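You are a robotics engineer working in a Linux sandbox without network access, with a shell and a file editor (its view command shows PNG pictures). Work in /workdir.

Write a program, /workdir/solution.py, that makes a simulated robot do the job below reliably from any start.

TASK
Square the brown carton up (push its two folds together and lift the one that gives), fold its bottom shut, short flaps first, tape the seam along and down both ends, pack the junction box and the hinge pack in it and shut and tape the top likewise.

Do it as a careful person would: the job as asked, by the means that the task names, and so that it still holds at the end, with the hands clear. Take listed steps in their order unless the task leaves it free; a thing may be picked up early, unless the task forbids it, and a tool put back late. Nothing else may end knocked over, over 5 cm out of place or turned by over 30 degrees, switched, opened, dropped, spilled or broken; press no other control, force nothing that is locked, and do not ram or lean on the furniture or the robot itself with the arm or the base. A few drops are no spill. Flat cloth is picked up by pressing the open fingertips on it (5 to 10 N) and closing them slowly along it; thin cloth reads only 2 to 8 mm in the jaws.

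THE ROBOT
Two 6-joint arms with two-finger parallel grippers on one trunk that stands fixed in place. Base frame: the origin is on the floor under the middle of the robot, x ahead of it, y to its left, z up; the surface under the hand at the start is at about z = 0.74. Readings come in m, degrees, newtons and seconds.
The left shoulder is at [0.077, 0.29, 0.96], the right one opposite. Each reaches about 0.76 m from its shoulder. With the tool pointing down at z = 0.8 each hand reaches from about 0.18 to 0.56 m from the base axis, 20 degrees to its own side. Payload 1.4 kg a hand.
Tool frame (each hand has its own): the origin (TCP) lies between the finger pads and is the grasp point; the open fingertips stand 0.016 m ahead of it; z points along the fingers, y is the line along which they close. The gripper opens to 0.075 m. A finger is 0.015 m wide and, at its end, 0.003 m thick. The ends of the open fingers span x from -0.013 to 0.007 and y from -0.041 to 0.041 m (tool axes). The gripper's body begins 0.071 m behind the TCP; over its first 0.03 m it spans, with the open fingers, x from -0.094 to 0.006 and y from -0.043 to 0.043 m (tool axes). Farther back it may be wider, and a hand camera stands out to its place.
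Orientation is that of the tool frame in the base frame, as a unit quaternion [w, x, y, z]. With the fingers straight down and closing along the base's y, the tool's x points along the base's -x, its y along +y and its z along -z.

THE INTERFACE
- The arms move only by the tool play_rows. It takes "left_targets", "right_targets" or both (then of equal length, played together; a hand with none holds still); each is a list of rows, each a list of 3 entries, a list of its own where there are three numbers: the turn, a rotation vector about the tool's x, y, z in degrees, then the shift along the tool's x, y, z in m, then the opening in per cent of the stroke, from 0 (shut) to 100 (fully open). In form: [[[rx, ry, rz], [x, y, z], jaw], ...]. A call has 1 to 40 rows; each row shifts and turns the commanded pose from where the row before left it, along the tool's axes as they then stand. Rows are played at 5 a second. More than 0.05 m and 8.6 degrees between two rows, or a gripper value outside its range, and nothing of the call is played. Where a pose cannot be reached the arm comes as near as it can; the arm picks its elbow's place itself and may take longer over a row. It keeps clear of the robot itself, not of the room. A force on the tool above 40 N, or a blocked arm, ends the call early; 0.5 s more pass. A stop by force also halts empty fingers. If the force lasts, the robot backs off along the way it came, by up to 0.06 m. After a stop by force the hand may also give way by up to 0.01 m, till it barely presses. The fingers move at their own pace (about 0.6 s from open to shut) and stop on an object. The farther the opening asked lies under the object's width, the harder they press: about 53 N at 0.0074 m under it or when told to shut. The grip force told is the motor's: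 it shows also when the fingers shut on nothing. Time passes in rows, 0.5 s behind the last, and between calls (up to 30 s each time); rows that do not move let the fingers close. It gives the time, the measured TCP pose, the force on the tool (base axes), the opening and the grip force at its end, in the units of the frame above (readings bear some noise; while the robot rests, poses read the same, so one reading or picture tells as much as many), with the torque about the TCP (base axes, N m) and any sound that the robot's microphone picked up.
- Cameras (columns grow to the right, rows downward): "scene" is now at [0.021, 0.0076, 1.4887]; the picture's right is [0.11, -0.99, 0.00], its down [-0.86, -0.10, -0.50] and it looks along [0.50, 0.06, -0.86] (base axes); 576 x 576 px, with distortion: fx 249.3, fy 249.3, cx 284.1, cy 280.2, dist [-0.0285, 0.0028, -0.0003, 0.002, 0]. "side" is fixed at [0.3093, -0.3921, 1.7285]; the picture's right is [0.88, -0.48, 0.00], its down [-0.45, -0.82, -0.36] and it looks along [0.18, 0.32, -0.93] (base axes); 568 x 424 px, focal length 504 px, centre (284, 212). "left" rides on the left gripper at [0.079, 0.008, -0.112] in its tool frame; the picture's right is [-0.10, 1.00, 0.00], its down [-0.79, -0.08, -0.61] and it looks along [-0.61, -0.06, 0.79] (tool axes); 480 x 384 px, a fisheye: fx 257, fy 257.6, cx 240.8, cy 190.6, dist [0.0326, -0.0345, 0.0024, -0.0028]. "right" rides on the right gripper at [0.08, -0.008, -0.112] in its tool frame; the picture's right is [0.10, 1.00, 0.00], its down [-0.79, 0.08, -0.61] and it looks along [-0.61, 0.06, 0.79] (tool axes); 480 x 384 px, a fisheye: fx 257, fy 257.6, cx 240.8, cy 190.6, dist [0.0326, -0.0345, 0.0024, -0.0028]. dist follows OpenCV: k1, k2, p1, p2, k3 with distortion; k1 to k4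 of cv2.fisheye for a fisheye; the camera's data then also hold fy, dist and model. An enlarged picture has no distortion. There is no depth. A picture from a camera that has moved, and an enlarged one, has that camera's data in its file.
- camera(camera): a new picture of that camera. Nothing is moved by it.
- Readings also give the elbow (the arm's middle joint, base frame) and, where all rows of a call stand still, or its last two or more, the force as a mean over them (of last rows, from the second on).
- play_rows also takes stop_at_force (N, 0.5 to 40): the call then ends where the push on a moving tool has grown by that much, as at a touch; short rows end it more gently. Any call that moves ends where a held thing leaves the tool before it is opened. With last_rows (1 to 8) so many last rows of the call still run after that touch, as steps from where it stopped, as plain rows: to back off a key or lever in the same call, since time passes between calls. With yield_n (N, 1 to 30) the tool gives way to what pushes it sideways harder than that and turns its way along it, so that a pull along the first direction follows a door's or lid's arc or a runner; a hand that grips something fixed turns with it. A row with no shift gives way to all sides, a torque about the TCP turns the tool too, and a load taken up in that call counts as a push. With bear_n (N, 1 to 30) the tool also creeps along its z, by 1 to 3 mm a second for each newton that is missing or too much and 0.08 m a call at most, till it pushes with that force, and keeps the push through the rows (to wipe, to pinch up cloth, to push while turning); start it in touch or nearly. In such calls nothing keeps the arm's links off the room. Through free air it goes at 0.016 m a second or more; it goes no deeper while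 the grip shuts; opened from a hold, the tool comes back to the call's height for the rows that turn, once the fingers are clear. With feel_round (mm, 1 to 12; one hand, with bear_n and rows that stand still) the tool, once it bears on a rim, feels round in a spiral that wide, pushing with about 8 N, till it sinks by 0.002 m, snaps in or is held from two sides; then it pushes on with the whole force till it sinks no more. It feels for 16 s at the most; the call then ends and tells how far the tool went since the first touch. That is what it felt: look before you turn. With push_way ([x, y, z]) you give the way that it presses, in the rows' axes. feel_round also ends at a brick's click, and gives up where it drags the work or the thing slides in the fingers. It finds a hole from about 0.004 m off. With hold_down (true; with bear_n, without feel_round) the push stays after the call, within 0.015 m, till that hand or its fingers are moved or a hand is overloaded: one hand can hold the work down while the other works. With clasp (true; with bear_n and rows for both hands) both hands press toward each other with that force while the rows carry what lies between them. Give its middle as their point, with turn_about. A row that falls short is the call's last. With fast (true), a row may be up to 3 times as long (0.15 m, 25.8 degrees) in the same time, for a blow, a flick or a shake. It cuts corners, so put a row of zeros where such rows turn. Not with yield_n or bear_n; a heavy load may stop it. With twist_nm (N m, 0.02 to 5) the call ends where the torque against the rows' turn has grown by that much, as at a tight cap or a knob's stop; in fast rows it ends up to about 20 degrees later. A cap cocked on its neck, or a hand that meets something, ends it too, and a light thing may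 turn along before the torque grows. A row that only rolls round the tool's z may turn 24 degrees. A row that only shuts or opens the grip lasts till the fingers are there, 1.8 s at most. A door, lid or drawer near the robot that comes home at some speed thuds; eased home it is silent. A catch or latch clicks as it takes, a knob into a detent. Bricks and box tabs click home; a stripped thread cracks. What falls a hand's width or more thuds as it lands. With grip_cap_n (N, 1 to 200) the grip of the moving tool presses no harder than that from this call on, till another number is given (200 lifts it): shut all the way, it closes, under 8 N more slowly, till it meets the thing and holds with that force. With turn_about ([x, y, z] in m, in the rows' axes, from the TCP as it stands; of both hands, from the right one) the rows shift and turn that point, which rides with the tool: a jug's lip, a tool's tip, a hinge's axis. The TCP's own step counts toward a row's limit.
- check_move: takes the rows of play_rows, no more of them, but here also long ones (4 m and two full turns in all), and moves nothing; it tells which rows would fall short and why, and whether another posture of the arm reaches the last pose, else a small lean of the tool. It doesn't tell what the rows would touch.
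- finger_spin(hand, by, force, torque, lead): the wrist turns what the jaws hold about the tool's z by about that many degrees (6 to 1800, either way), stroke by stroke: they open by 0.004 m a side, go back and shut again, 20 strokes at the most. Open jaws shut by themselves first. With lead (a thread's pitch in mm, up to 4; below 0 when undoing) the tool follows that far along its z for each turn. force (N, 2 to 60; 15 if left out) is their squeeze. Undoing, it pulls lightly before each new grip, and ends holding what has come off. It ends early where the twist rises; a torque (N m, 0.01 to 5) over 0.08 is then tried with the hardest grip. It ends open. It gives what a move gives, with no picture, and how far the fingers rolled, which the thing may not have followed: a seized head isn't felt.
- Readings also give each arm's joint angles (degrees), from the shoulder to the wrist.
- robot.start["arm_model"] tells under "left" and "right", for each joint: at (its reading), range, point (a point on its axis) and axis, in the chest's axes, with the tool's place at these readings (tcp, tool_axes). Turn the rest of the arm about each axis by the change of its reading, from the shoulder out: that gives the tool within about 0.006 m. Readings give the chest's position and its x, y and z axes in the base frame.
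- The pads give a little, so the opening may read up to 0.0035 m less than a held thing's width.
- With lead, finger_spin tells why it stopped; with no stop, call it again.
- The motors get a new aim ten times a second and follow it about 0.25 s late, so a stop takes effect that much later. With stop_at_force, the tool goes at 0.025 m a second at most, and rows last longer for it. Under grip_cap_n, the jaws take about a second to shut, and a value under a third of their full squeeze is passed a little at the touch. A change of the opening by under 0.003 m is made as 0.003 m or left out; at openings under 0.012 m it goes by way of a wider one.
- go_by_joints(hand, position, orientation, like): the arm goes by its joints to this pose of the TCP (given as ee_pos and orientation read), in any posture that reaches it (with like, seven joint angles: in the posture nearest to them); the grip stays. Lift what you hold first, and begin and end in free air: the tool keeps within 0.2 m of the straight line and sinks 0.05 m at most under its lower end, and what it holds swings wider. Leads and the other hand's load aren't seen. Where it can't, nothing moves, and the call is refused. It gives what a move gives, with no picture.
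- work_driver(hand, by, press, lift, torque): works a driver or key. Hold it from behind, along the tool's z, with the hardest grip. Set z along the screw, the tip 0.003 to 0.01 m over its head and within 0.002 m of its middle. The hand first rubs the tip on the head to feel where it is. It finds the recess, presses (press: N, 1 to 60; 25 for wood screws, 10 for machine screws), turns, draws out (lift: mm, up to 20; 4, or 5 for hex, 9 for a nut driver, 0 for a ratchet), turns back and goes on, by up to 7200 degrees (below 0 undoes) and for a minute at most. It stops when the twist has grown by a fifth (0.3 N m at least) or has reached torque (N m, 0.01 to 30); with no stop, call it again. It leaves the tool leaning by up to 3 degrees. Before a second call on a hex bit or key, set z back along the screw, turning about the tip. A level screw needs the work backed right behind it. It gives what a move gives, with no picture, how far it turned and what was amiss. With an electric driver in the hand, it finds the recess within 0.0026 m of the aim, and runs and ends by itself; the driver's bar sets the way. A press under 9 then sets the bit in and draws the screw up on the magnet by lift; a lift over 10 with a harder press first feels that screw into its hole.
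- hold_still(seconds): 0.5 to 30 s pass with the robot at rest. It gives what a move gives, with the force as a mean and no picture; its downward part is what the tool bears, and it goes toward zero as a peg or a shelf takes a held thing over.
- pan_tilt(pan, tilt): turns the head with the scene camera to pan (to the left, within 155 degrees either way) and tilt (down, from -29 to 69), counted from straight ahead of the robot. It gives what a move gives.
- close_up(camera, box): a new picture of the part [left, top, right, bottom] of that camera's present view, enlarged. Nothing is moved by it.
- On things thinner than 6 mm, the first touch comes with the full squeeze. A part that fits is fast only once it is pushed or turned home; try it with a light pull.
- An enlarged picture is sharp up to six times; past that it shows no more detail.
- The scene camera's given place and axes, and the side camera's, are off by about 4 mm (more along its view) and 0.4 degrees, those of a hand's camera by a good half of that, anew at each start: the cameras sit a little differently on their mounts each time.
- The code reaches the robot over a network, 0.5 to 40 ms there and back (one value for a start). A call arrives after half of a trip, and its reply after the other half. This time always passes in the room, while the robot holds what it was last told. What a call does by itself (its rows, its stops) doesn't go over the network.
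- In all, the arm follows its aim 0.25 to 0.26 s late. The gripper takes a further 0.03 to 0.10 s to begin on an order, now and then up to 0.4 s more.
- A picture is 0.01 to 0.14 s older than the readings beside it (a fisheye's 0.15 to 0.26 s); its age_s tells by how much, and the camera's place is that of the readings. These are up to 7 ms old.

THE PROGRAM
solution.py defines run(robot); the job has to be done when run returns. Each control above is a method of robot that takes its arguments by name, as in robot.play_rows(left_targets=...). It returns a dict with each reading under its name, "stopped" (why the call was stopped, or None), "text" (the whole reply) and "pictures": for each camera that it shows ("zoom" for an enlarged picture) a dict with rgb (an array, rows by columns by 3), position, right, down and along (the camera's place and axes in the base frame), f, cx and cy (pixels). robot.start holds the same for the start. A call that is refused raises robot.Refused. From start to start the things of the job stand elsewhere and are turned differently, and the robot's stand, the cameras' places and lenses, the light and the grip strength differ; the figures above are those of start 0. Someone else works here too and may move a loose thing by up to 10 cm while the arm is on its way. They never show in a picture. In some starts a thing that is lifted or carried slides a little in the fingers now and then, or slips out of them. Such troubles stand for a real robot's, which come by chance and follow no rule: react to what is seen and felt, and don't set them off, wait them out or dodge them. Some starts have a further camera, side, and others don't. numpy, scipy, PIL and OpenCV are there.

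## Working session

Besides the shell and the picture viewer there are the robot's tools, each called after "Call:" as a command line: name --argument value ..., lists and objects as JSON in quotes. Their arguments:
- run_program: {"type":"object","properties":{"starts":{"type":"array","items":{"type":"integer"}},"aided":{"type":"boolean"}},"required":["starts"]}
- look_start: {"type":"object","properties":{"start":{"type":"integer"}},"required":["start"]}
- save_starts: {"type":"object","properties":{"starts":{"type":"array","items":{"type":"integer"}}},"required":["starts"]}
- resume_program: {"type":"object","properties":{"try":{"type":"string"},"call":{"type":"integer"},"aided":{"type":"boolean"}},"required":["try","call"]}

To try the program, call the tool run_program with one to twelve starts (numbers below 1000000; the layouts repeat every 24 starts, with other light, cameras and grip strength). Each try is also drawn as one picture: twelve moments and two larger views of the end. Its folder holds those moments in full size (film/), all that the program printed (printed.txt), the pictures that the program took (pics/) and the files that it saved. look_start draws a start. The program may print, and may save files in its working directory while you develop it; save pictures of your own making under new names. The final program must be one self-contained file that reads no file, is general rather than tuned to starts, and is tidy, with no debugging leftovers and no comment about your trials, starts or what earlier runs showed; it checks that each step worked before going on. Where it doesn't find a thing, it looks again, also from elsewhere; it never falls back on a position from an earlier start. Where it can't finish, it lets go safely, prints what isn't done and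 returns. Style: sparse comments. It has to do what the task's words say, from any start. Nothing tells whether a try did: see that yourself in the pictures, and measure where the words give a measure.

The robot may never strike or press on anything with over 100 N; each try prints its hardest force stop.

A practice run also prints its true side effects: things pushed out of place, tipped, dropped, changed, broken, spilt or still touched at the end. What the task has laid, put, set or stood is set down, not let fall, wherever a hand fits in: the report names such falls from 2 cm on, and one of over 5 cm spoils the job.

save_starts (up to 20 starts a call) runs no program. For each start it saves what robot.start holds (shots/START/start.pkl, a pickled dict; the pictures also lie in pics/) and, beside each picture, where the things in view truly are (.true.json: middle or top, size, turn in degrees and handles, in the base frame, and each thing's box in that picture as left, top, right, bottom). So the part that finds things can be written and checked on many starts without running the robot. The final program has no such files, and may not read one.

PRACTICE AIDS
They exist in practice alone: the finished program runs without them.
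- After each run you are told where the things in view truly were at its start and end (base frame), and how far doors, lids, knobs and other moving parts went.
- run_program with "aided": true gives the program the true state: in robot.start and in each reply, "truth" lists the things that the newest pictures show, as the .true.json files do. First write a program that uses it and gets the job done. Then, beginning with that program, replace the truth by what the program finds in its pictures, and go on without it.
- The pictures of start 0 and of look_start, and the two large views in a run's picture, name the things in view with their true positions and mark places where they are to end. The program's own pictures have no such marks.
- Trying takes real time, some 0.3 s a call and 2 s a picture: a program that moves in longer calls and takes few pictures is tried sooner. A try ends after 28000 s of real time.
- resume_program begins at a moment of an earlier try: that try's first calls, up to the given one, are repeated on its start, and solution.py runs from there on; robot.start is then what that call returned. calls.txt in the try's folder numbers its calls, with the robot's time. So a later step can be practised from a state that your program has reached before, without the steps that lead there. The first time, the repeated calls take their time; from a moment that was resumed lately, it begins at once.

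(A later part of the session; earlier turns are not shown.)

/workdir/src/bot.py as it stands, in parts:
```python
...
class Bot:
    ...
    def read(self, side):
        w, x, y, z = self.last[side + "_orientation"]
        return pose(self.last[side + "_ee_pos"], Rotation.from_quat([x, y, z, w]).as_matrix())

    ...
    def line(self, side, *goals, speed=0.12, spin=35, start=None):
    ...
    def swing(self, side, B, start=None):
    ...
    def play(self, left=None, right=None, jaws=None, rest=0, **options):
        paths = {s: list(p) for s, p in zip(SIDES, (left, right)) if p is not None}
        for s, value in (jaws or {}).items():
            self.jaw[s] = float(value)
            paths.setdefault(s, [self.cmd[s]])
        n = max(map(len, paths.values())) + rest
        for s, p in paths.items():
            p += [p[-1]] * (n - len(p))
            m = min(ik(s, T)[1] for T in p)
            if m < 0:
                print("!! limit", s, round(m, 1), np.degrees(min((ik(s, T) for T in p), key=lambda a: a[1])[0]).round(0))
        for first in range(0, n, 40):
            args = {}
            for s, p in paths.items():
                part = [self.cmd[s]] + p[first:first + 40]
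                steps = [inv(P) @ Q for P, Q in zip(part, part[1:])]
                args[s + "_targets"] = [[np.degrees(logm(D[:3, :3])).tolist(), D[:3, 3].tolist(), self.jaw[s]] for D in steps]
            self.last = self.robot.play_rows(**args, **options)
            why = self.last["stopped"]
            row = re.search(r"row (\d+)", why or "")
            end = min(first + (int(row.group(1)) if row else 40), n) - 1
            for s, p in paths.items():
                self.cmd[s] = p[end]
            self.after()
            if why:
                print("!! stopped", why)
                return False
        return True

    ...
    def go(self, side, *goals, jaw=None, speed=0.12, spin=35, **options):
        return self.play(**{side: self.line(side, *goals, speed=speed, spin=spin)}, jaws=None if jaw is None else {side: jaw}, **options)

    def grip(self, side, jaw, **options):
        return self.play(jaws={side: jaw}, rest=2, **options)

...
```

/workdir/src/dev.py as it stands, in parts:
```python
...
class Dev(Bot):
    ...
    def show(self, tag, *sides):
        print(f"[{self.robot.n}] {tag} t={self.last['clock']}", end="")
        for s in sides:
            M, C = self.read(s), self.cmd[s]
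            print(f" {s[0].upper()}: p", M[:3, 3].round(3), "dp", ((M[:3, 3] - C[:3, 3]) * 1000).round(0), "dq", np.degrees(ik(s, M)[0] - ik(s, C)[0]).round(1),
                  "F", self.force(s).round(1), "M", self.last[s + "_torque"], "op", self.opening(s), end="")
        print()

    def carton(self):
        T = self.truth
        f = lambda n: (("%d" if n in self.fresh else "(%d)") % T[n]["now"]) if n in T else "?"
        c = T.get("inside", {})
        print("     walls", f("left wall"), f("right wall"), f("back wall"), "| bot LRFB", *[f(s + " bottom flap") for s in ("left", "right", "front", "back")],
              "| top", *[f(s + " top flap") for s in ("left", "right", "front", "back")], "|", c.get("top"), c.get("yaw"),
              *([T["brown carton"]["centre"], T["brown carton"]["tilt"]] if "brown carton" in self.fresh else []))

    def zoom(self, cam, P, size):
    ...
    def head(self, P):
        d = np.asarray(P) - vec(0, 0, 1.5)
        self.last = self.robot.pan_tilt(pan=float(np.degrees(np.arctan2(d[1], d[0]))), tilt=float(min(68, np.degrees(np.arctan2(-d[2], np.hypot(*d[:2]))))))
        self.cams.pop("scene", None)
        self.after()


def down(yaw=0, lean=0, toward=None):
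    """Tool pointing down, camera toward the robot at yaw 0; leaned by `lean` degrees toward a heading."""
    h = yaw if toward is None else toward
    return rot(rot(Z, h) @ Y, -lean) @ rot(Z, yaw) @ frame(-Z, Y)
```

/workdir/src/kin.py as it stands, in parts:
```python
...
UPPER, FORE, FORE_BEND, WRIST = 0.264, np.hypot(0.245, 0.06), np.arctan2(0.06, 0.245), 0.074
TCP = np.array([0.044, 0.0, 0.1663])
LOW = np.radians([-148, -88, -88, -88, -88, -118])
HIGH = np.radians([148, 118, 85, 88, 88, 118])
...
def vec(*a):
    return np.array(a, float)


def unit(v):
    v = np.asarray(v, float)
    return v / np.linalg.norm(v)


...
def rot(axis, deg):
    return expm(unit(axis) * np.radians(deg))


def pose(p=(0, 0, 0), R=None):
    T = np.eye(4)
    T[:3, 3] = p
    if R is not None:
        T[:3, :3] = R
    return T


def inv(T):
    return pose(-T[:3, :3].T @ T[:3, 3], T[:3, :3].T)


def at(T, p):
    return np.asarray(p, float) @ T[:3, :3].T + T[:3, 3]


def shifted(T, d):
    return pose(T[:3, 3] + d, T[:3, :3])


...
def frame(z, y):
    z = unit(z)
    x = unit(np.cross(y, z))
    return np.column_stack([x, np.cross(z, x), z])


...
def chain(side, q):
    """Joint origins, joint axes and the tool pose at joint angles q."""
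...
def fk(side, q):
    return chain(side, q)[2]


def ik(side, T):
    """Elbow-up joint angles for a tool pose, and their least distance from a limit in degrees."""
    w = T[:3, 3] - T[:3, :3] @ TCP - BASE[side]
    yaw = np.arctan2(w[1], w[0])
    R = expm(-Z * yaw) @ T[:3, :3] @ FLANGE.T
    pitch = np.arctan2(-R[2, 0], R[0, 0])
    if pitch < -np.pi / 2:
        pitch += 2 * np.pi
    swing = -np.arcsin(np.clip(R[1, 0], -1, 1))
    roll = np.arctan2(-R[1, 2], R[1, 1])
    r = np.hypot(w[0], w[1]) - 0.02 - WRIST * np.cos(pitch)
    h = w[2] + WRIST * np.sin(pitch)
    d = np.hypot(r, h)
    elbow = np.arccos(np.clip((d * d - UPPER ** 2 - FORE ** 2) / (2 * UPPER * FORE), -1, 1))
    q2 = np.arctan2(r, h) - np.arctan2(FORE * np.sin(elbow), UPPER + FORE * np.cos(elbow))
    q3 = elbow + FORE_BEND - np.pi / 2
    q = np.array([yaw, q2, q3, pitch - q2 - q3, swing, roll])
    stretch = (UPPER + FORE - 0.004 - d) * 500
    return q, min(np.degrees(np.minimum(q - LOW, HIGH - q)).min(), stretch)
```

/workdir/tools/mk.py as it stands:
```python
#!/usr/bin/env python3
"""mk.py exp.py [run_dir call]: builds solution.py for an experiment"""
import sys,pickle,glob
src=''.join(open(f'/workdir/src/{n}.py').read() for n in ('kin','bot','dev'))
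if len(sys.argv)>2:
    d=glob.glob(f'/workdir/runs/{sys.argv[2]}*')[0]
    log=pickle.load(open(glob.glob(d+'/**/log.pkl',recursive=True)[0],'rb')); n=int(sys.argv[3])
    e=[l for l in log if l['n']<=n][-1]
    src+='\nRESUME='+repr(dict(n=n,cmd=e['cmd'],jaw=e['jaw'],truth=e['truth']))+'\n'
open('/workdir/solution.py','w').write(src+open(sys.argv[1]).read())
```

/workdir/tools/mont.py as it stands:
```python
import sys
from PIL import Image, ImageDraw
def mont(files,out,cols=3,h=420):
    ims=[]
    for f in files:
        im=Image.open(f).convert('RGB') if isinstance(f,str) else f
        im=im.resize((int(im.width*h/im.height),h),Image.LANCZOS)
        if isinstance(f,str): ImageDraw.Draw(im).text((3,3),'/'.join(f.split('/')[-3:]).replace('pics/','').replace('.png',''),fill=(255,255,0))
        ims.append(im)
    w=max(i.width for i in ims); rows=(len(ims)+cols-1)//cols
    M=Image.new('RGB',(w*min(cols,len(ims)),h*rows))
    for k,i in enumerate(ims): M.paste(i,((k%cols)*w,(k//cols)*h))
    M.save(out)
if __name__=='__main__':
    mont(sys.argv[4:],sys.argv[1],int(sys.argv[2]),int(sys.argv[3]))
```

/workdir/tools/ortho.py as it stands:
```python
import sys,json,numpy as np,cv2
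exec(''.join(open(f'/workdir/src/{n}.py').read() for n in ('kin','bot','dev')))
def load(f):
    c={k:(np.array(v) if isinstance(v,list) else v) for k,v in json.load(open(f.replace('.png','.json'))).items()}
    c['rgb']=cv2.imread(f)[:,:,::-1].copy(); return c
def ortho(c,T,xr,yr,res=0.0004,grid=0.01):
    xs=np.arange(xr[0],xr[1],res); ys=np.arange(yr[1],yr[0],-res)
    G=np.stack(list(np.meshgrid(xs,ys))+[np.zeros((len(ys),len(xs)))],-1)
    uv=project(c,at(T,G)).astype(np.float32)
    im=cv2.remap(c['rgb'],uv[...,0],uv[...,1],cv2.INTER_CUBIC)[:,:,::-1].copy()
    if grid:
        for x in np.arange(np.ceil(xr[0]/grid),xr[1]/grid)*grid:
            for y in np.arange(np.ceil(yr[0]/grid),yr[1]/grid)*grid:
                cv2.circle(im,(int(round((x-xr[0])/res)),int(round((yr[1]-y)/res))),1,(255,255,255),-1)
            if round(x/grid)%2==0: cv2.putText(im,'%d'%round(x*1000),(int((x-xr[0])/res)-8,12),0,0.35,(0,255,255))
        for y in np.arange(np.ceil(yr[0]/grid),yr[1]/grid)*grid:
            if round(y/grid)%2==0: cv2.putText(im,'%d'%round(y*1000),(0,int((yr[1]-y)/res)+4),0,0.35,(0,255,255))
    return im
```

View /workdir/v/a.png

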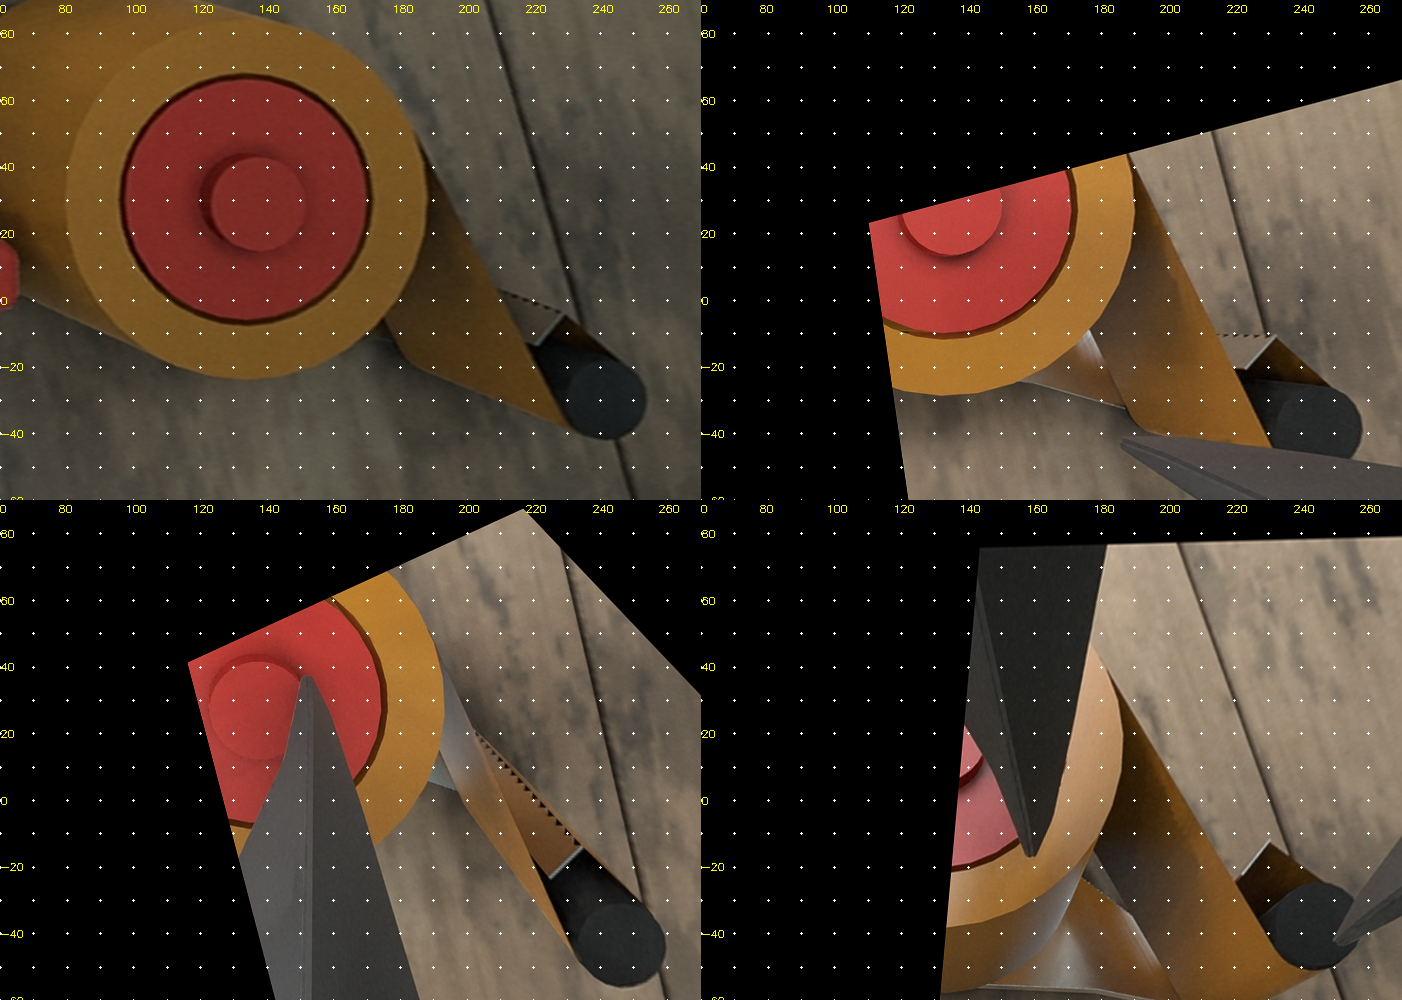

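```bash
cd /workdir && python3 - <<'EOF'
import re
s=open('src/kin.py').read()
s=s.replace("""    elbow = np.arccos(np.clip((d * d - UPPER ** 2 - FORE ** 2) / (2 * UPPER * FORE), -1, 1))""","""    elbow = np.arccos(np.clip((min(d, REACH) ** 2 - UPPER ** 2 - FORE ** 2) / (2 * UPPER * FORE), -1, 1))""")
s=s.replace("(UPPER + FORE - 0.004 - d) * 500","(REACH - d) * 500")
s=s.replace("TCP = np","REACH = UPPER + FORE - 0.006\nTCP = np",1)
s+='''

def reachable(side, T):
    q, margin = ik(side, T)
    return T if margin > 1.5 else fk(side, np.clip(q, LOW + 0.026, HIGH - 0.026))
'''
open('src/kin.py','w').write(s)
s=open('src/bot.py').read()
s=s.replace("""key=lambda a: a[1])[0]).round(0))
""","""key=lambda a: a[1])[0]).round(0))
            p[:] = [reachable(s, T) for T in p]
""")
s=s.replace("""            why = self.last["stopped"]
""","""            why = self.last["stopped"] or next((v for k, v in self.last.items() if "out of reach" in k), None)
""")
open('src/bot.py','w').write(s)
EOF
cat > exp/e3.py <<'EOF'

def run(robot):
    b=Dev(robot)
    b.play(left=b.swing("left",pose([0.25,0.5,0.97],down(30))))
    P=vec(0.42,0.05,1.05); b.head(P)
    v=unit(P-vec(0.03,0,1.5)+[0,-0.06,0]); z=unit(np.cross(Z,v))
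    for R in (frame(z,v),frame(z,np.cross(z,-v))):
        if ik("right",pose(P,R))[1]<0: R=R@rot(Z,180)
        T=pose(P,R); print(np.degrees(ik("right",T)[0]))
        b.play(right=b.swing("right",T),rest=3)
        for j in (100,0):
            b.grip("right",j)
            b.zoom("scene",at(T,[0,0,-0.1]),0.34); print("TT",b.read("right").tolist())
EOF
tools/mk.py exp/e3.py; python3 - <<'EOF'
exec(open('/workdir/tools/ortho.py').read())
P=vec(0.42,0.05,1.05)
v=unit(P-vec(0.03,0,1.5)+[0,-0.06,0]); z=unit(np.cross(Z,v))
for R in (frame(z,v),frame(z,np.cross(z,-v))):
    for Q in (R,R@rot(Z,180)):
        q,m=ik('right',pose(P,Q)); print(np.degrees(q),m)
EOF
```

```text
[  29.7877   22.9398   36.984   -59.9238  -58.7435 -130.9237] -12.92370221805849
[ 25.1839  25.5029  16.5244 -42.0273 -63.3473  49.0763] 24.652655021476843
[ 25.4508  32.5046  22.3783 -54.8829 -63.0804 139.0763] -21.076297781941506
[ 29.4374  14.6078  30.7664 -45.3742 -59.0938 -40.9237] 28.90616506549748
```

Call:
run_program --starts '[2]' --aided true

```text
start 2: the program ran to its end; ended at 16 s after 13 calls; force stops 0; side effects: none; picture: runs/006_start2/film.png
truly, at the start (base frame, m): brown carton middle [0.451, -0.108, 0.741], turned -91.0 degrees; junction box middle [0.464, 0.092, 0.761], turned -3.0 degrees; brown carton inside top [0.411, -0.108, 0.813], turned -91.0 degrees; hinge pack middle [0.573, 0.054, 0.757], turned 57.0 degrees; brown carton back bottom flap middle [0.368, -0.247, 0.75], turned to 0.0 degrees (shut 90.0, open 0.0); brown carton front bottom flap middle [0.37, -0.107, 0.741], turned to 0.0 degrees (shut 90.0, open 0.0); brown carton back wall middle [0.449, -0.248, 0.75], turned to 178.0 degrees (shut 90.0, open 0.0); brown carton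 left bottom flap middle [0.374, -0.077, 0.748], turned to 0.0 degrees (shut 90.0, open 0.0); brown carton left wall middle [0.451, -0.078, 0.748], turned to 2.0 degrees (shut 90.0, open 0.0); brown carton back top flap middle [0.53, -0.249, 0.75], turned to 0.0 degrees (shut 90.0, open 0.0); brown carton front top flap middle [0.532, -0.109, 0.741], turned to 0.0 degrees (shut 90.0, open 0.0); brown carton left top flap middle [0.529, -0.079, 0.748], turned to 0.0 degrees (shut 90.0, open 0.0); red tape gun middle [0.415, -0.498, 0.769], turned 11.0 degrees; leaflet middle [0.757, -0.242, 0.872], turned -103.0 degrees
truly, at the end (base frame, m): brown carton middle [0.451, -0.108, 0.741], turned -91.0 degrees; junction box middle [0.464, 0.092, 0.761], turned -3.0 degrees; brown carton inside top [0.411, -0.108, 0.813], turned -91.0 degrees; hinge pack middle [0.573, 0.054, 0.757], turned 57.0 degrees; brown carton left bottom flap middle [0.374, -0.077, 0.748], turned to 0.0 degrees (shut 90.0, open 0.0); brown carton left wall middle [0.451, -0.078, 0.748], turned to 2.0 degrees (shut 90.0, open 0.0); brown carton left top flap middle [0.529, -0.079, 0.748], turned to 0.0 degrees (shut 90.0, open 0.0); brown carton front bottom flap middle [0.37, -0.107, 0.741], turned to 0.0 degrees (shut 90.0, open 0.0); brown carton front top flap middle [0.532, -0.109, 0.741], turned to 0.0 degrees (shut 90.0, open 0.0); brown carton back wall middle [0.449, -0.248, 0.75], turned to 178.0 degrees (shut 90.0, open 0.0); brown carton back bottom flap middle [0.368, -0.247, 0.75], turned to 0.0 degrees (shut 90.0, open 0.0); brown carton back top flap middle [0.53, -0.249, 0.75], turned to 0.0 degrees (shut 90.0, open 0.0)
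truly, parts that move: brown carton back bottom flap turns from 90 (shut) to 0 (open) degrees: 0 at the start, 0 to 0 on the way, 0 at the end; brown carton front bottom flap turns from 90 (shut) to 0 (open) degrees: 0 at the start, 0 to 0 on the way, 0 at the end; brown carton back wall turns from 90 (shut) to 0 (open) degrees: 178 at the start, 178 to 178 on the way, 178 at the end; brown carton left bottom flap turns from 90 (shut) to 0 (open) degrees: 0 at the start, 0 to 0 on the way, 0 at the end; brown carton left wall turns from 90 (shut) to 0 (open) degrees: 2 at the start, 2 to 2 on the way, 2 at the end; brown carton back top flap turns from 90 (shut) to 0 (open) degrees: 0 at the start, 0 to 0 on the way, 0 at the end; brown carton front top flap turns from 90 (shut) to 0 (open) degrees: 0 at the start, 0 to 0 on the way, 0 at the end; brown carton left top flap turns from 90 (shut) to 0 (open) degrees: 0 at the start, 0 to 0 on the way, 0 at the end
[ 25.1839  25.5029  16.5244 -42.0273 -63.3473  49.0763]
TT [[-0.741412049714768, -0.6700100340999494, 0.03734604052816953, 0.4236], [0.03125362286975264, 0.021115584036586615, 0.9992884184099752, 0.0486], [-0.6703218507517581, 0.7420516736159141, 0.005284892483219811, 1.0598], [0.0, 0.0, 0.0, 1.0]]
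TT [[-0.7401354284399726, -0.6714310005101072, 0.03714780103821813, 0.4232], [0.03409315956350839, 0.017703717780733902, 0.9992618449874475, 0.0486], [-0.6715930345372529, 0.7408555796717313, 0.009788055491653319, 1.0599], [0.0, 0.0, 0.0, 1.0]]
[ 29.4374  14.6078  30.7664 -45.3742 -59.0938 -40.9237]
TT [[0.6443501750875437, -0.7644222111055526, 0.021714857428714374, 0.4234], [-0.01932966483241627, 0.012106053026513242, 0.9997398699349673, 0.0508], [-0.7644862431215607, -0.6446023011505753, -0.006975487743872022, 1.0438], [0.0, 0.0, 0.0, 1.0]]
TT [[0.6443501750875437, -0.7644222111055526, 0.021714857428714374, 0.4235], [-0.01932966483241627, 0.012106053026513242, 0.9997398699349673, 0.0508], [-0.7644862431215607, -0.6446023011505753, -0.006975487743872022, 1.0439], [0.0, 0.0, 0.0, 1.0]]
```

```bash
cd /workdir && python3 - <<'EOF'
exec(open('/workdir/tools/ortho.py').read())
import glob
Ts=[np.array(eval(l[3:])) for l in open('runs/006_start2/printed.txt') if l.startswith('TT')]
fs=sorted(glob.glob('runs/006_start2/pics/*zoom.png'))
ims=[]
for k,(T,f) in enumerate(zip(Ts,fs)):
    c=load(f); c['rgb']=(255*(c['rgb']/255.)**0.6).astype(np.uint8)
    F=pose([0,0,0],np.column_stack([Z,X,Y])) if k<2 else pose([-0.02,0,0],np.column_stack([Z,Y,-X]))
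    ims.append(ortho(c,T@F,(-0.25,0.05),(-0.13,0.13),0.00043))
cv2.imwrite('/workdir/v/a.png',np.vstack([np.hstack(ims[:2]),np.hstack(ims[2:])]))
EOF
```

```text
(no output)
```

View /workdir/v/a.png

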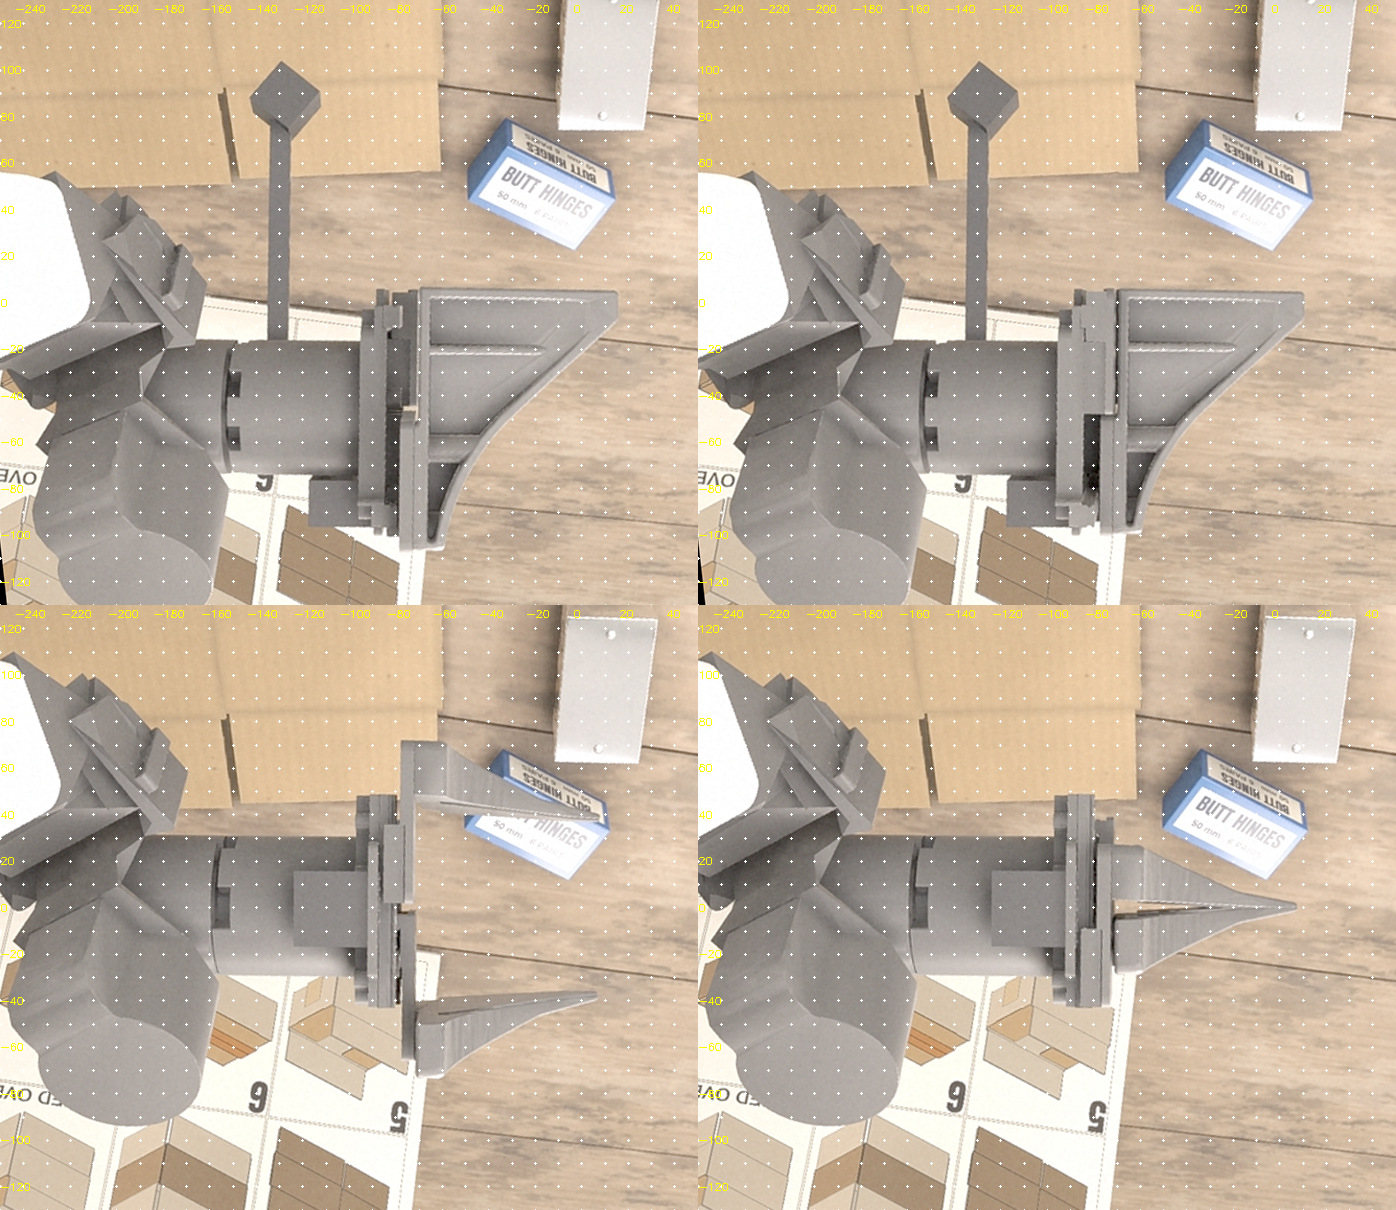

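```bash
cd /workdir && cat > exp/e4.py <<'EOF'

TIP=pose([0,0,0.016])
def tip(p,R): return pose(p,R)@inv(TIP)
def run(robot):
    b=Dev(robot)
    yaw=-97; C=pose([0.459,-0.116,0.74],rot(Z,yaw))
    RL=down(yaw+90,35,yaw); RR=down(yaw+90,30,yaw+180)
    L=lambda u,h,R=RL: tip(at(C,[u,0,h]),R)
    Rr=lambda u,h,R=RR: tip(at(C,[u,0,h]),R)
    b.play(left=b.swing("left",L(-0.125,0.1)),right=b.swing("right",Rr(0.265,0.1)),jaws={"left":0,"right":0})
    b.play(left=b.line("left",L(-0.125,0.02)),right=b.line("right",Rr(0.265,0.02)),rest=2); b.show("above","left","right")
    b.play(left=b.line("left",L(-0.125,-0.008),speed=0.04),right=b.line("right",Rr(0.265,-0.008),speed=0.04),rest=2); b.show("table","left","right")
    b.play(left=b.line("left",L(-0.095,-0.006),speed=0.04),right=b.line("right",Rr(0.235,-0.002),speed=0.04),rest=2); b.show("touch","left","right"); b.carton()
    b.zoom("scene",at(C,[0.07,0,0]),0.5)
    for u,h in ((0.215,0.0),(0.21,0.015),(0.205,0.035),(0.2,0.06)):
        b.go("right",Rr(u,h),speed=0.04,rest=2); b.show("push","left","right"); b.carton()
    b.zoom("scene",at(C,[0.07,0,0]),0.5)
    for a in (45,60,75,90):
        t=np.radians(a); b.go("right",Rr(0.1+0.125*np.cos(t),0.125*np.sin(t)),speed=0.05,rest=2); b.show(f"a{a}","left","right"); b.carton()
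    b.zoom("scene",at(C,[0.07,0,0]),0.5)
    b.go("right",Rr(0.2,0.15),speed=0.04,rest=2); b.carton()
    for i in range(3):
        b.go("right",b.cmd["right"],rest=10); b.carton()
    b.zoom("scene",at(C,[0.07,0,0]),0.5)
EOF
tools/mk.py exp/e4.py
```

```text
(no output)
```

Call:
run_program --starts '[0]' --aided true

```text
start 0: the program ran to its end; ended at 32 s after 21 calls; force stops 0; side effects: carton left is still touched; carton right is still touched; picture: runs/007_start0/film.png
truly, at the start (base frame, m): junction box middle [0.461, 0.146, 0.761], turned 44.0 degrees; brown carton inside top [0.42, -0.111, 0.813], turned -97.0 degrees; hinge pack middle [0.564, 0.109, 0.757], turned 101.0 degrees; red tape gun middle [0.483, -0.47, 0.769], turned -24.0 degrees; brown carton left bottom flap middle [0.386, -0.077, 0.748], turned to 0.0 degrees (shut 90.0, open 0.0); brown carton right bottom flap middle [0.361, -0.275, 0.744], turned to -0.0 degrees (shut 90.0, open 0.0); brown carton front bottom flap middle [0.378, -0.106, 0.741], turned to 0.0 degrees (shut 90.0, open 0.0); brown carton right wall middle [0.438, -0.285, 0.744], turned to 2.0 degrees (shut 90.0, open 0.0); brown carton left wall middle [0.463, -0.086, 0.748], turned to 2.0 degrees (shut 90.0, open 0.0); brown carton back bottom flap middle [0.361, -0.245, 0.75], turned to 0.0 degrees (shut 90.0, open 0.0); brown carton back wall middle [0.442, -0.255, 0.75], turned to 178.0 degrees (shut 90.0, open 0.0); brown carton back top flap middle [0.522, -0.265, 0.75], turned to 0.0 degrees (shut 90.0, open 0.0); brown carton left top flap middle [0.54, -0.096, 0.748], turned to 0.0 degrees (shut 90.0, open 0.0); brown carton front top flap middle [0.54, -0.126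, 0.741], turned to 0.0 degrees (shut 90.0, open 0.0)
truly, at the end (base frame, m): brown carton middle [0.462, -0.102, 0.785], turned -99.0 degrees; junction box middle [0.461, 0.146, 0.761], turned 44.0 degrees; brown carton inside top [0.428, -0.064, 0.85], turned -99.0 degrees; hinge pack middle [0.564, 0.109, 0.757], turned 101.0 degrees; brown carton left wall middle [0.467, -0.073, 0.778], turned to 2.0 degrees (shut 90.0, open 0.0); brown carton right wall middle [0.437, -0.252, 0.863], turned to 2.0 degrees (shut 90.0, open 0.0); brown carton left bottom flap middle [0.39, -0.06, 0.778], turned to 0.0 degrees (shut 90.0, open 0.0); brown carton left top flap middle [0.543, -0.085, 0.778], turned to 0.0 degrees (shut 90.0, open 0.0); brown carton right top flap middle [0.514, -0.264, 0.863], turned to -0.0 degrees (shut 90.0, open 0.0); brown carton back wall middle [0.442, -0.222, 0.855], turned to 178.0 degrees (shut 90.0, open 0.0); brown carton right bottom flap middle [0.361, -0.239, 0.863], turned to -0.0 degrees (shut 90.0, open 0.0); brown carton front bottom flap middle [0.382, -0.089, 0.785], turned to 0.0 degrees (shut 90.0, open 0.0); brown carton front top flap middle [0.542, -0.115, 0.785], turned to 0.0 degrees (shut 90.0, open 0.0); brown carton back top flap middle [0.522, -0.235, 0.855], turned to 0.0 degrees (shut 90.0, open 0.0); brown carton back bottom flap middle [0.362, -0.209, 0.855], turned to 0.0 degrees (shut 90.0, open 0.0); red tape gun middle [0.484, -0.468, 0.769], turned -24.0 degrees
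truly, parts that move: brown carton left bottom flap turns from 90 (shut) to 0 (open) degrees: 0 at the start, 0 to 0 on the way, 0 at the end; brown carton right bottom flap turns from 90 (shut) to 0 (open) degrees: -0 at the start, -0 to -0 on the way, -0 at the end; brown carton front bottom flap turns from 90 (shut) to 0 (open) degrees: 0 at the start, 0 to 0 on the way, 0 at the end; brown carton right wall turns from 90 (shut) to 0 (open) degrees: 2 at the start, 2 to 2 on the way, 2 at the end; brown carton left wall turns from 90 (shut) to 0 (open) degrees: 2 at the start, 2 to 2 on the way, 2 at the end; brown carton back bottom flap turns from 90 (shut) to 0 (open) degrees: 0 at the start, 0 to 0 on the way, 0 at the end; brown carton back wall turns from 90 (shut) to 0 (open) degrees: 178 at the start, 178 to 178 on the way, 178 at the end; brown carton back top flap turns from 90 (shut) to 0 (open) degrees: 0 at the start, 0 to 0 on the way, 0 at the end
4] M [-0.01, -0.1, -0.04] op 0.0
     walls 2 2 178 | bot LRFB 0 0 0 0 | top 0 ? 0 0 | [0.422, -0.101, 0.818] -97.0 [0.461, -0.11, 0.747] 3
[10] push t=13.2 L: p [ 0.472 -0.002  0.755] dp [ 1. 11.  8.] dq [ 1.  -1.7  1.2  1.5 -0.6  0.7] F [-5.3  6.7  3.6] M [-0.07, -0.03, -0.03] op 0.0 R: p [ 0.435 -0.35   0.797] dp [  1. -28. -17.] dq [-2.1  1.3  0.2 -2.8  4.4 -1.7] F [ 0.2 -6.9 -1.4] M [-0.04, -0.1, -0.02] op 0.0
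     walls 2 2 178 | bot LRFB 0 0 0 0 | top 0 ? 0 0 | [0.422, -0.094, 0.825] -97.0 [0.46, -0.108, 0.753] 7
[12] a45 t=14.9 L: p [0.472 0.    0.755] dp [ 1. 13.  8.] dq [ 1.1 -1.8  1.3  1.7 -0.7  0.7] F [-4.7  7.   4. ] M [-0.07, -0.03, -0.09] op 0.0 R: p [ 0.437 -0.343  0.826] dp [  2. -32. -17.] dq [-2.4  1.1  0.1 -2.6  5.2 -1.9] F [-0.5 -7.9 -0.6] M [-0.04, -0.11, -0.02] op 0.0
     walls 2 2 178 | bot LRFB 0 0 0 0 | top 0 ? 0 0 | [0.423, -0.086, 0.832] -97.0 [0.461, -0.105, 0.762] 12
[13] a60 t=16.6 L: p [0.474 0.006 0.755] dp [ 2. 18.  8.] dq [ 1.7 -1.6  1.   2.6 -1.   0.5] F [-4.3  8.4  5.4] M [-0.05, -0.02, -0.04] op 0.0 R: p [ 0.442 -0.33   0.846] dp [  3. -45. -16.] dq [-3.4  0.7 -0.  -2.4  7.4 -3. ] F [ -1.1 -10.8   0.3] M [-0.03, -0.07, 0.07] op 0.0
     walls 2 2 178 | bot LRFB 0 0 0 0 | top 0 ? 0 0 | [0.426, -0.074, 0.837] -97.0 [0.463, -0.098, 0.768] 15
[14] a75 t=18.4 L: p [0.475 0.013 0.755] dp [ 4. 25.  8.] dq [ 2.4 -1.6  0.8  3.7 -1.5  0.7] F [-3.1 10.2  6.7] M [-0.03, -0.02, -0.03] op 0.0 R: p [ 0.447 -0.317  0.859] dp [  5. -62. -16.] dq [-4.4  0.2 -0.3 -1.7 10.7 -3.9] F [ -1.7 -15.    2.5] M [-0.03, -0.06, 0.06] op 0.0
     walls 2 2 178 | bot LRFB 0 0 0 0 | top 0 ? 0 0 | [0.429, -0.064, 0.84] -96.0 [0.466, -0.089, 0.772] 18
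[15] a90 t=20.1 L: p [0.477 0.02  0.755] dp [ 5. 33.  8.] dq [ 3.1 -1.7  0.6  4.9 -1.9  1. ] F [-1.5 11.9  8. ] M [-0.05, 0.01, -0.08] op 0.0 R: p [ 0.45  -0.305  0.864] dp [  5. -82. -15.] dq [-5.8 -0.1 -0.6 -0.  14.4 -5.3] F [ -1.4 -19.3   4.3] M [-0.06, 0.0, 0.14] op 0.0
     walls 2 2 178 | bot LRFB 0 0 0 0 | top 0 ? 0 0 | [0.431, -0.054, 0.841] -96.0 [0.468, -0.081, 0.773] 19
     walls 2 2 178 | bot LRFB 0 0 0 0 | top 0 ? 0 0 | [0.428, -0.064, 0.85] -99.0 [0.462, -0.102, 0.785] 26
     walls 2 2 178 | bot LRFB 0 0 0 0 | top 0 ? 0 0 | [0.428, -0.064, 0.85] -99.0 [0.462, -0.102, 0.785] 26
     walls 2 2 178 | bot LRFB 0 0 0 0 | top 0 ? 0 0 | [0.428, -0.064, 0.85] -99.0 [0.462, -0.102, 0.785] 26
     walls 2 2 178 | bot LRFB 0 0 0 0 | top 0 ? 0 0 | [0.428, -0.064, 0.85] -99.0 [0.462, -0.102, 0.785] 26
```

```bash
cd /workdir && cut -c1-330 runs/007_start0/printed.txt | head -10; python3 tools/mont.py v/a.png 4 380 runs/007_start0/pics/*zoom.png
```

```text
[2] above t=3.6 L: p [0.479 0.015 0.784] dp [ 3. -2. 11.] dq [-0.3 -1.3 -0.4  0.6 -1.  -0.5] F [ 0.4 -0.8  1.2] M [0.05, 0.06, 0.05] op 0.0 R: p [ 0.429 -0.392  0.781] dp [ 3. -5.  8.] dq [-0.  -0.9 -0.8  0.7  0.9 -0.4] F [ 0.  -0.1  0.9] M [-0.05, 0.02, -0.01] op 0.0
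[3] table t=5.4 L: p [0.48  0.015 0.758] dp [ 5. -3. 13.] dq [-0.3 -1.8 -0.   0.4 -1.  -0.5] F [ 0.1 -0.   1.5] M [0.07, 0.04, 0.03] op 0.0 R: p [ 0.43  -0.39   0.763] dp [ 5. -3. 18.] dq [-0.  -2.3 -0.6  1.7  0.2 -0.4] F [-2.3  0.1  5. ] M [-0.22, -0.26, -0.01] op 0.0
[4] touch t=7.1 L: p [ 0.472 -0.007  0.755] dp [-0.  6.  8.] dq [ 0.4 -1.7  1.4  0.6 -0.3  0.8] F [-5.   2.9  1.7] M [0.03, 0.05, -0.05] op 0.0 R: p [ 0.434 -0.362  0.754] dp [ 5. -5.  2.] dq [-0.6  0.2 -1.2  0.4 -0.5 -1.2] F [ 3.  -3.2  2.5] M [-0.23, -0.24, 0.07] op 0.0
     walls 2 2 178 | bot LRFB 0 0 0 0 | top 0 ? 0 0 | [0.42, -0.109, 0.813] -97.0
[7] push t=8.6 L: p [ 0.472 -0.007  0.755] dp [-0.  6.  8.] dq [ 0.4 -1.6  1.1  0.8 -0.3  0.8] F [-4.8  4.6  2. ] M [-0.05, -0.02, -0.05] op 0.0 R: p [ 0.435 -0.36   0.754] dp [  3. -22.   0.] dq [-2.   0.2 -1.7  0.6  2.3 -1.3] F [ 2.5 -8.   3.5] M [0.03, 0.04, 0.07] op 0.0
     walls 2 2 178 | bot LRFB 0 0 0 0 | top 0 ? 0 0 | [0.42, -0.109, 0.813] -97.0 [0.459, -0.114, 0.741] 0
[8] push t=9.9 L: p [ 0.472 -0.005  0.755] dp [0. 8. 8.] dq [ 0.6 -1.7  1.3  1.  -0.6  0.7] F [-5.2  5.2  2.6] M [-0.03, 0.0, -0.02] op 0.0 R: p [ 0.435 -0.357  0.756] dp [  3. -25. -13.] dq [-1.8  1.7 -1.4 -1.3  3.6 -1.6] F [ 2.8 -7.2 -1.4] M [0.0, -0.03, 0.02] op 0.0
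     walls 2 2 178 | bot LRFB 0 0 0 0 | top 0 ? 0 0 | [0.42, -0.107, 0.813] -97.0 [0.46, -0.112, 0.741] 0
[9] push t=11.5 L: p [ 0.472 -0.003  0.755] dp [ 1. 10.  8.] dq [ 0.8 -1.6  1.1  1.4 -0.6  0.6] F [-5.2  5.8  3.2] M [-0.07, -0.02, -0.08] op 0.0 R: p [ 0.438 -0.354  0.774] dp [  5. -27. -15.] dq [-1.9  1.5 -0.7 -2.6  3.9 -1.7] F [ 2.2 -7.  -1.4] M [-0.01, -0.1, -0.04] op 0.0
     walls 2 2 178 | bot LRFB 0 0 0 0 | top 0 ? 0 0 | [0.422, -0.101, 0.818] -97.0 [0.461, -0.11, 0.747] 3
```

View /workdir/v/a.png

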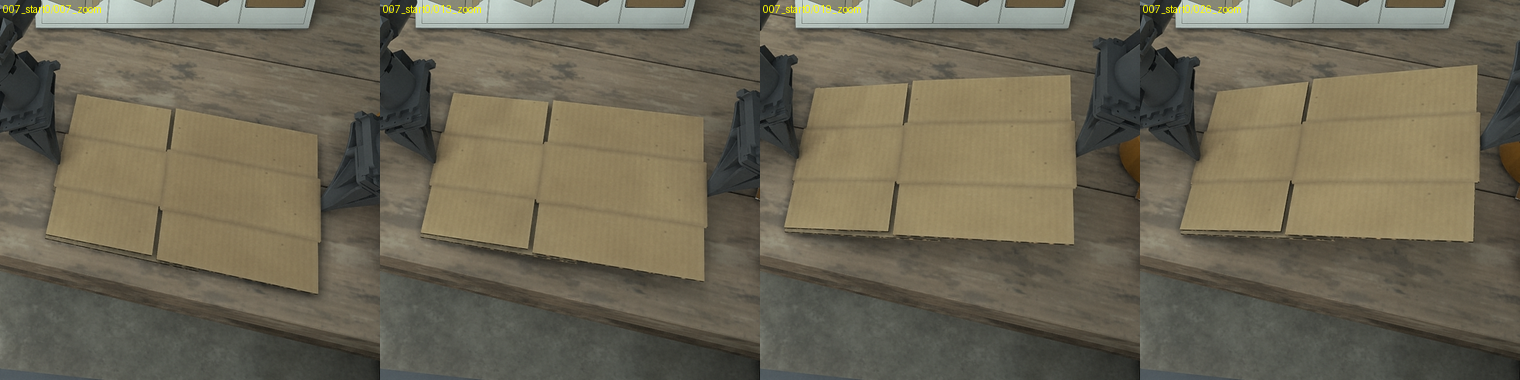

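```bash
cd /workdir && cat >> src/kin.py <<'EOF'


STIFF = vec(80, 80, 80, 10, 10, 10)
TIP = vec(0, 0, 0.016)


def tip(p, R, point=TIP):
    return pose(p - R @ point, R)


def levers(side, q, point):
    points, axes, T = chain(side, q)
    return np.cross(axes, at(T, point) - points)


def pressing(side, T, force, point=TIP):
    """The command that makes the soft joints exert `force` at a tool point while the tool stays at T."""
    q = ik(side, T)[0]
    return fk(side, q + levers(side, q, point) @ force / STIFF)
EOF
cat > exp/e4.py <<'EOF'

def run(robot):
    b=Dev(robot)
    yaw=-97; C=pose([0.459,-0.116,0.74],rot(Z,yaw)); U=C[:3,0]
    RL=down(yaw+90,10,yaw); RR=down(yaw+90,10,yaw+180)
    L=lambda u,h,R=RL: tip(at(C,[u,0,h]),R)
    Rr=lambda u,h,R=RR: tip(at(C,[u,0,h]),R)
    b.play(left=b.swing("left",L(-0.125,0.1)),right=b.swing("right",Rr(0.265,0.1)),jaws={"left":0,"right":0})
    b.play(left=b.line("left",L(-0.125,-0.008),speed=0.06),right=b.line("right",Rr(0.265,-0.008),speed=0.06),rest=2); b.show("table","left","right")
    b.play(left=b.line("left",L(-0.095,-0.006),speed=0.04),right=b.line("right",Rr(0.235,-0.004),speed=0.04),rest=2); b.show("touch","left","right"); b.carton()
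    A,B=b.read("left"),b.read("right")
    for F,h in ((5,0),(10,0.01),(14,0.02),(18,0.02),(22,0.02),(26,0.02),(30,0.02),(34,0.02)):
        b.play(left=b.line("left",pressing("left",A,U*F-Z*2),speed=0.05),right=b.line("right",pressing("right",shifted(B,Z*h),-U*F+Z*F*h/0.34),speed=0.05),rest=4); b.show(f"F{F}","left","right"); b.carton()
        if b.truth["left wall"]["now"]>5: break
    b.zoom("scene",at(C,[0.07,0,0]),0.5)
EOF
tools/mk.py exp/e4.py
```

```text
(no output)
```

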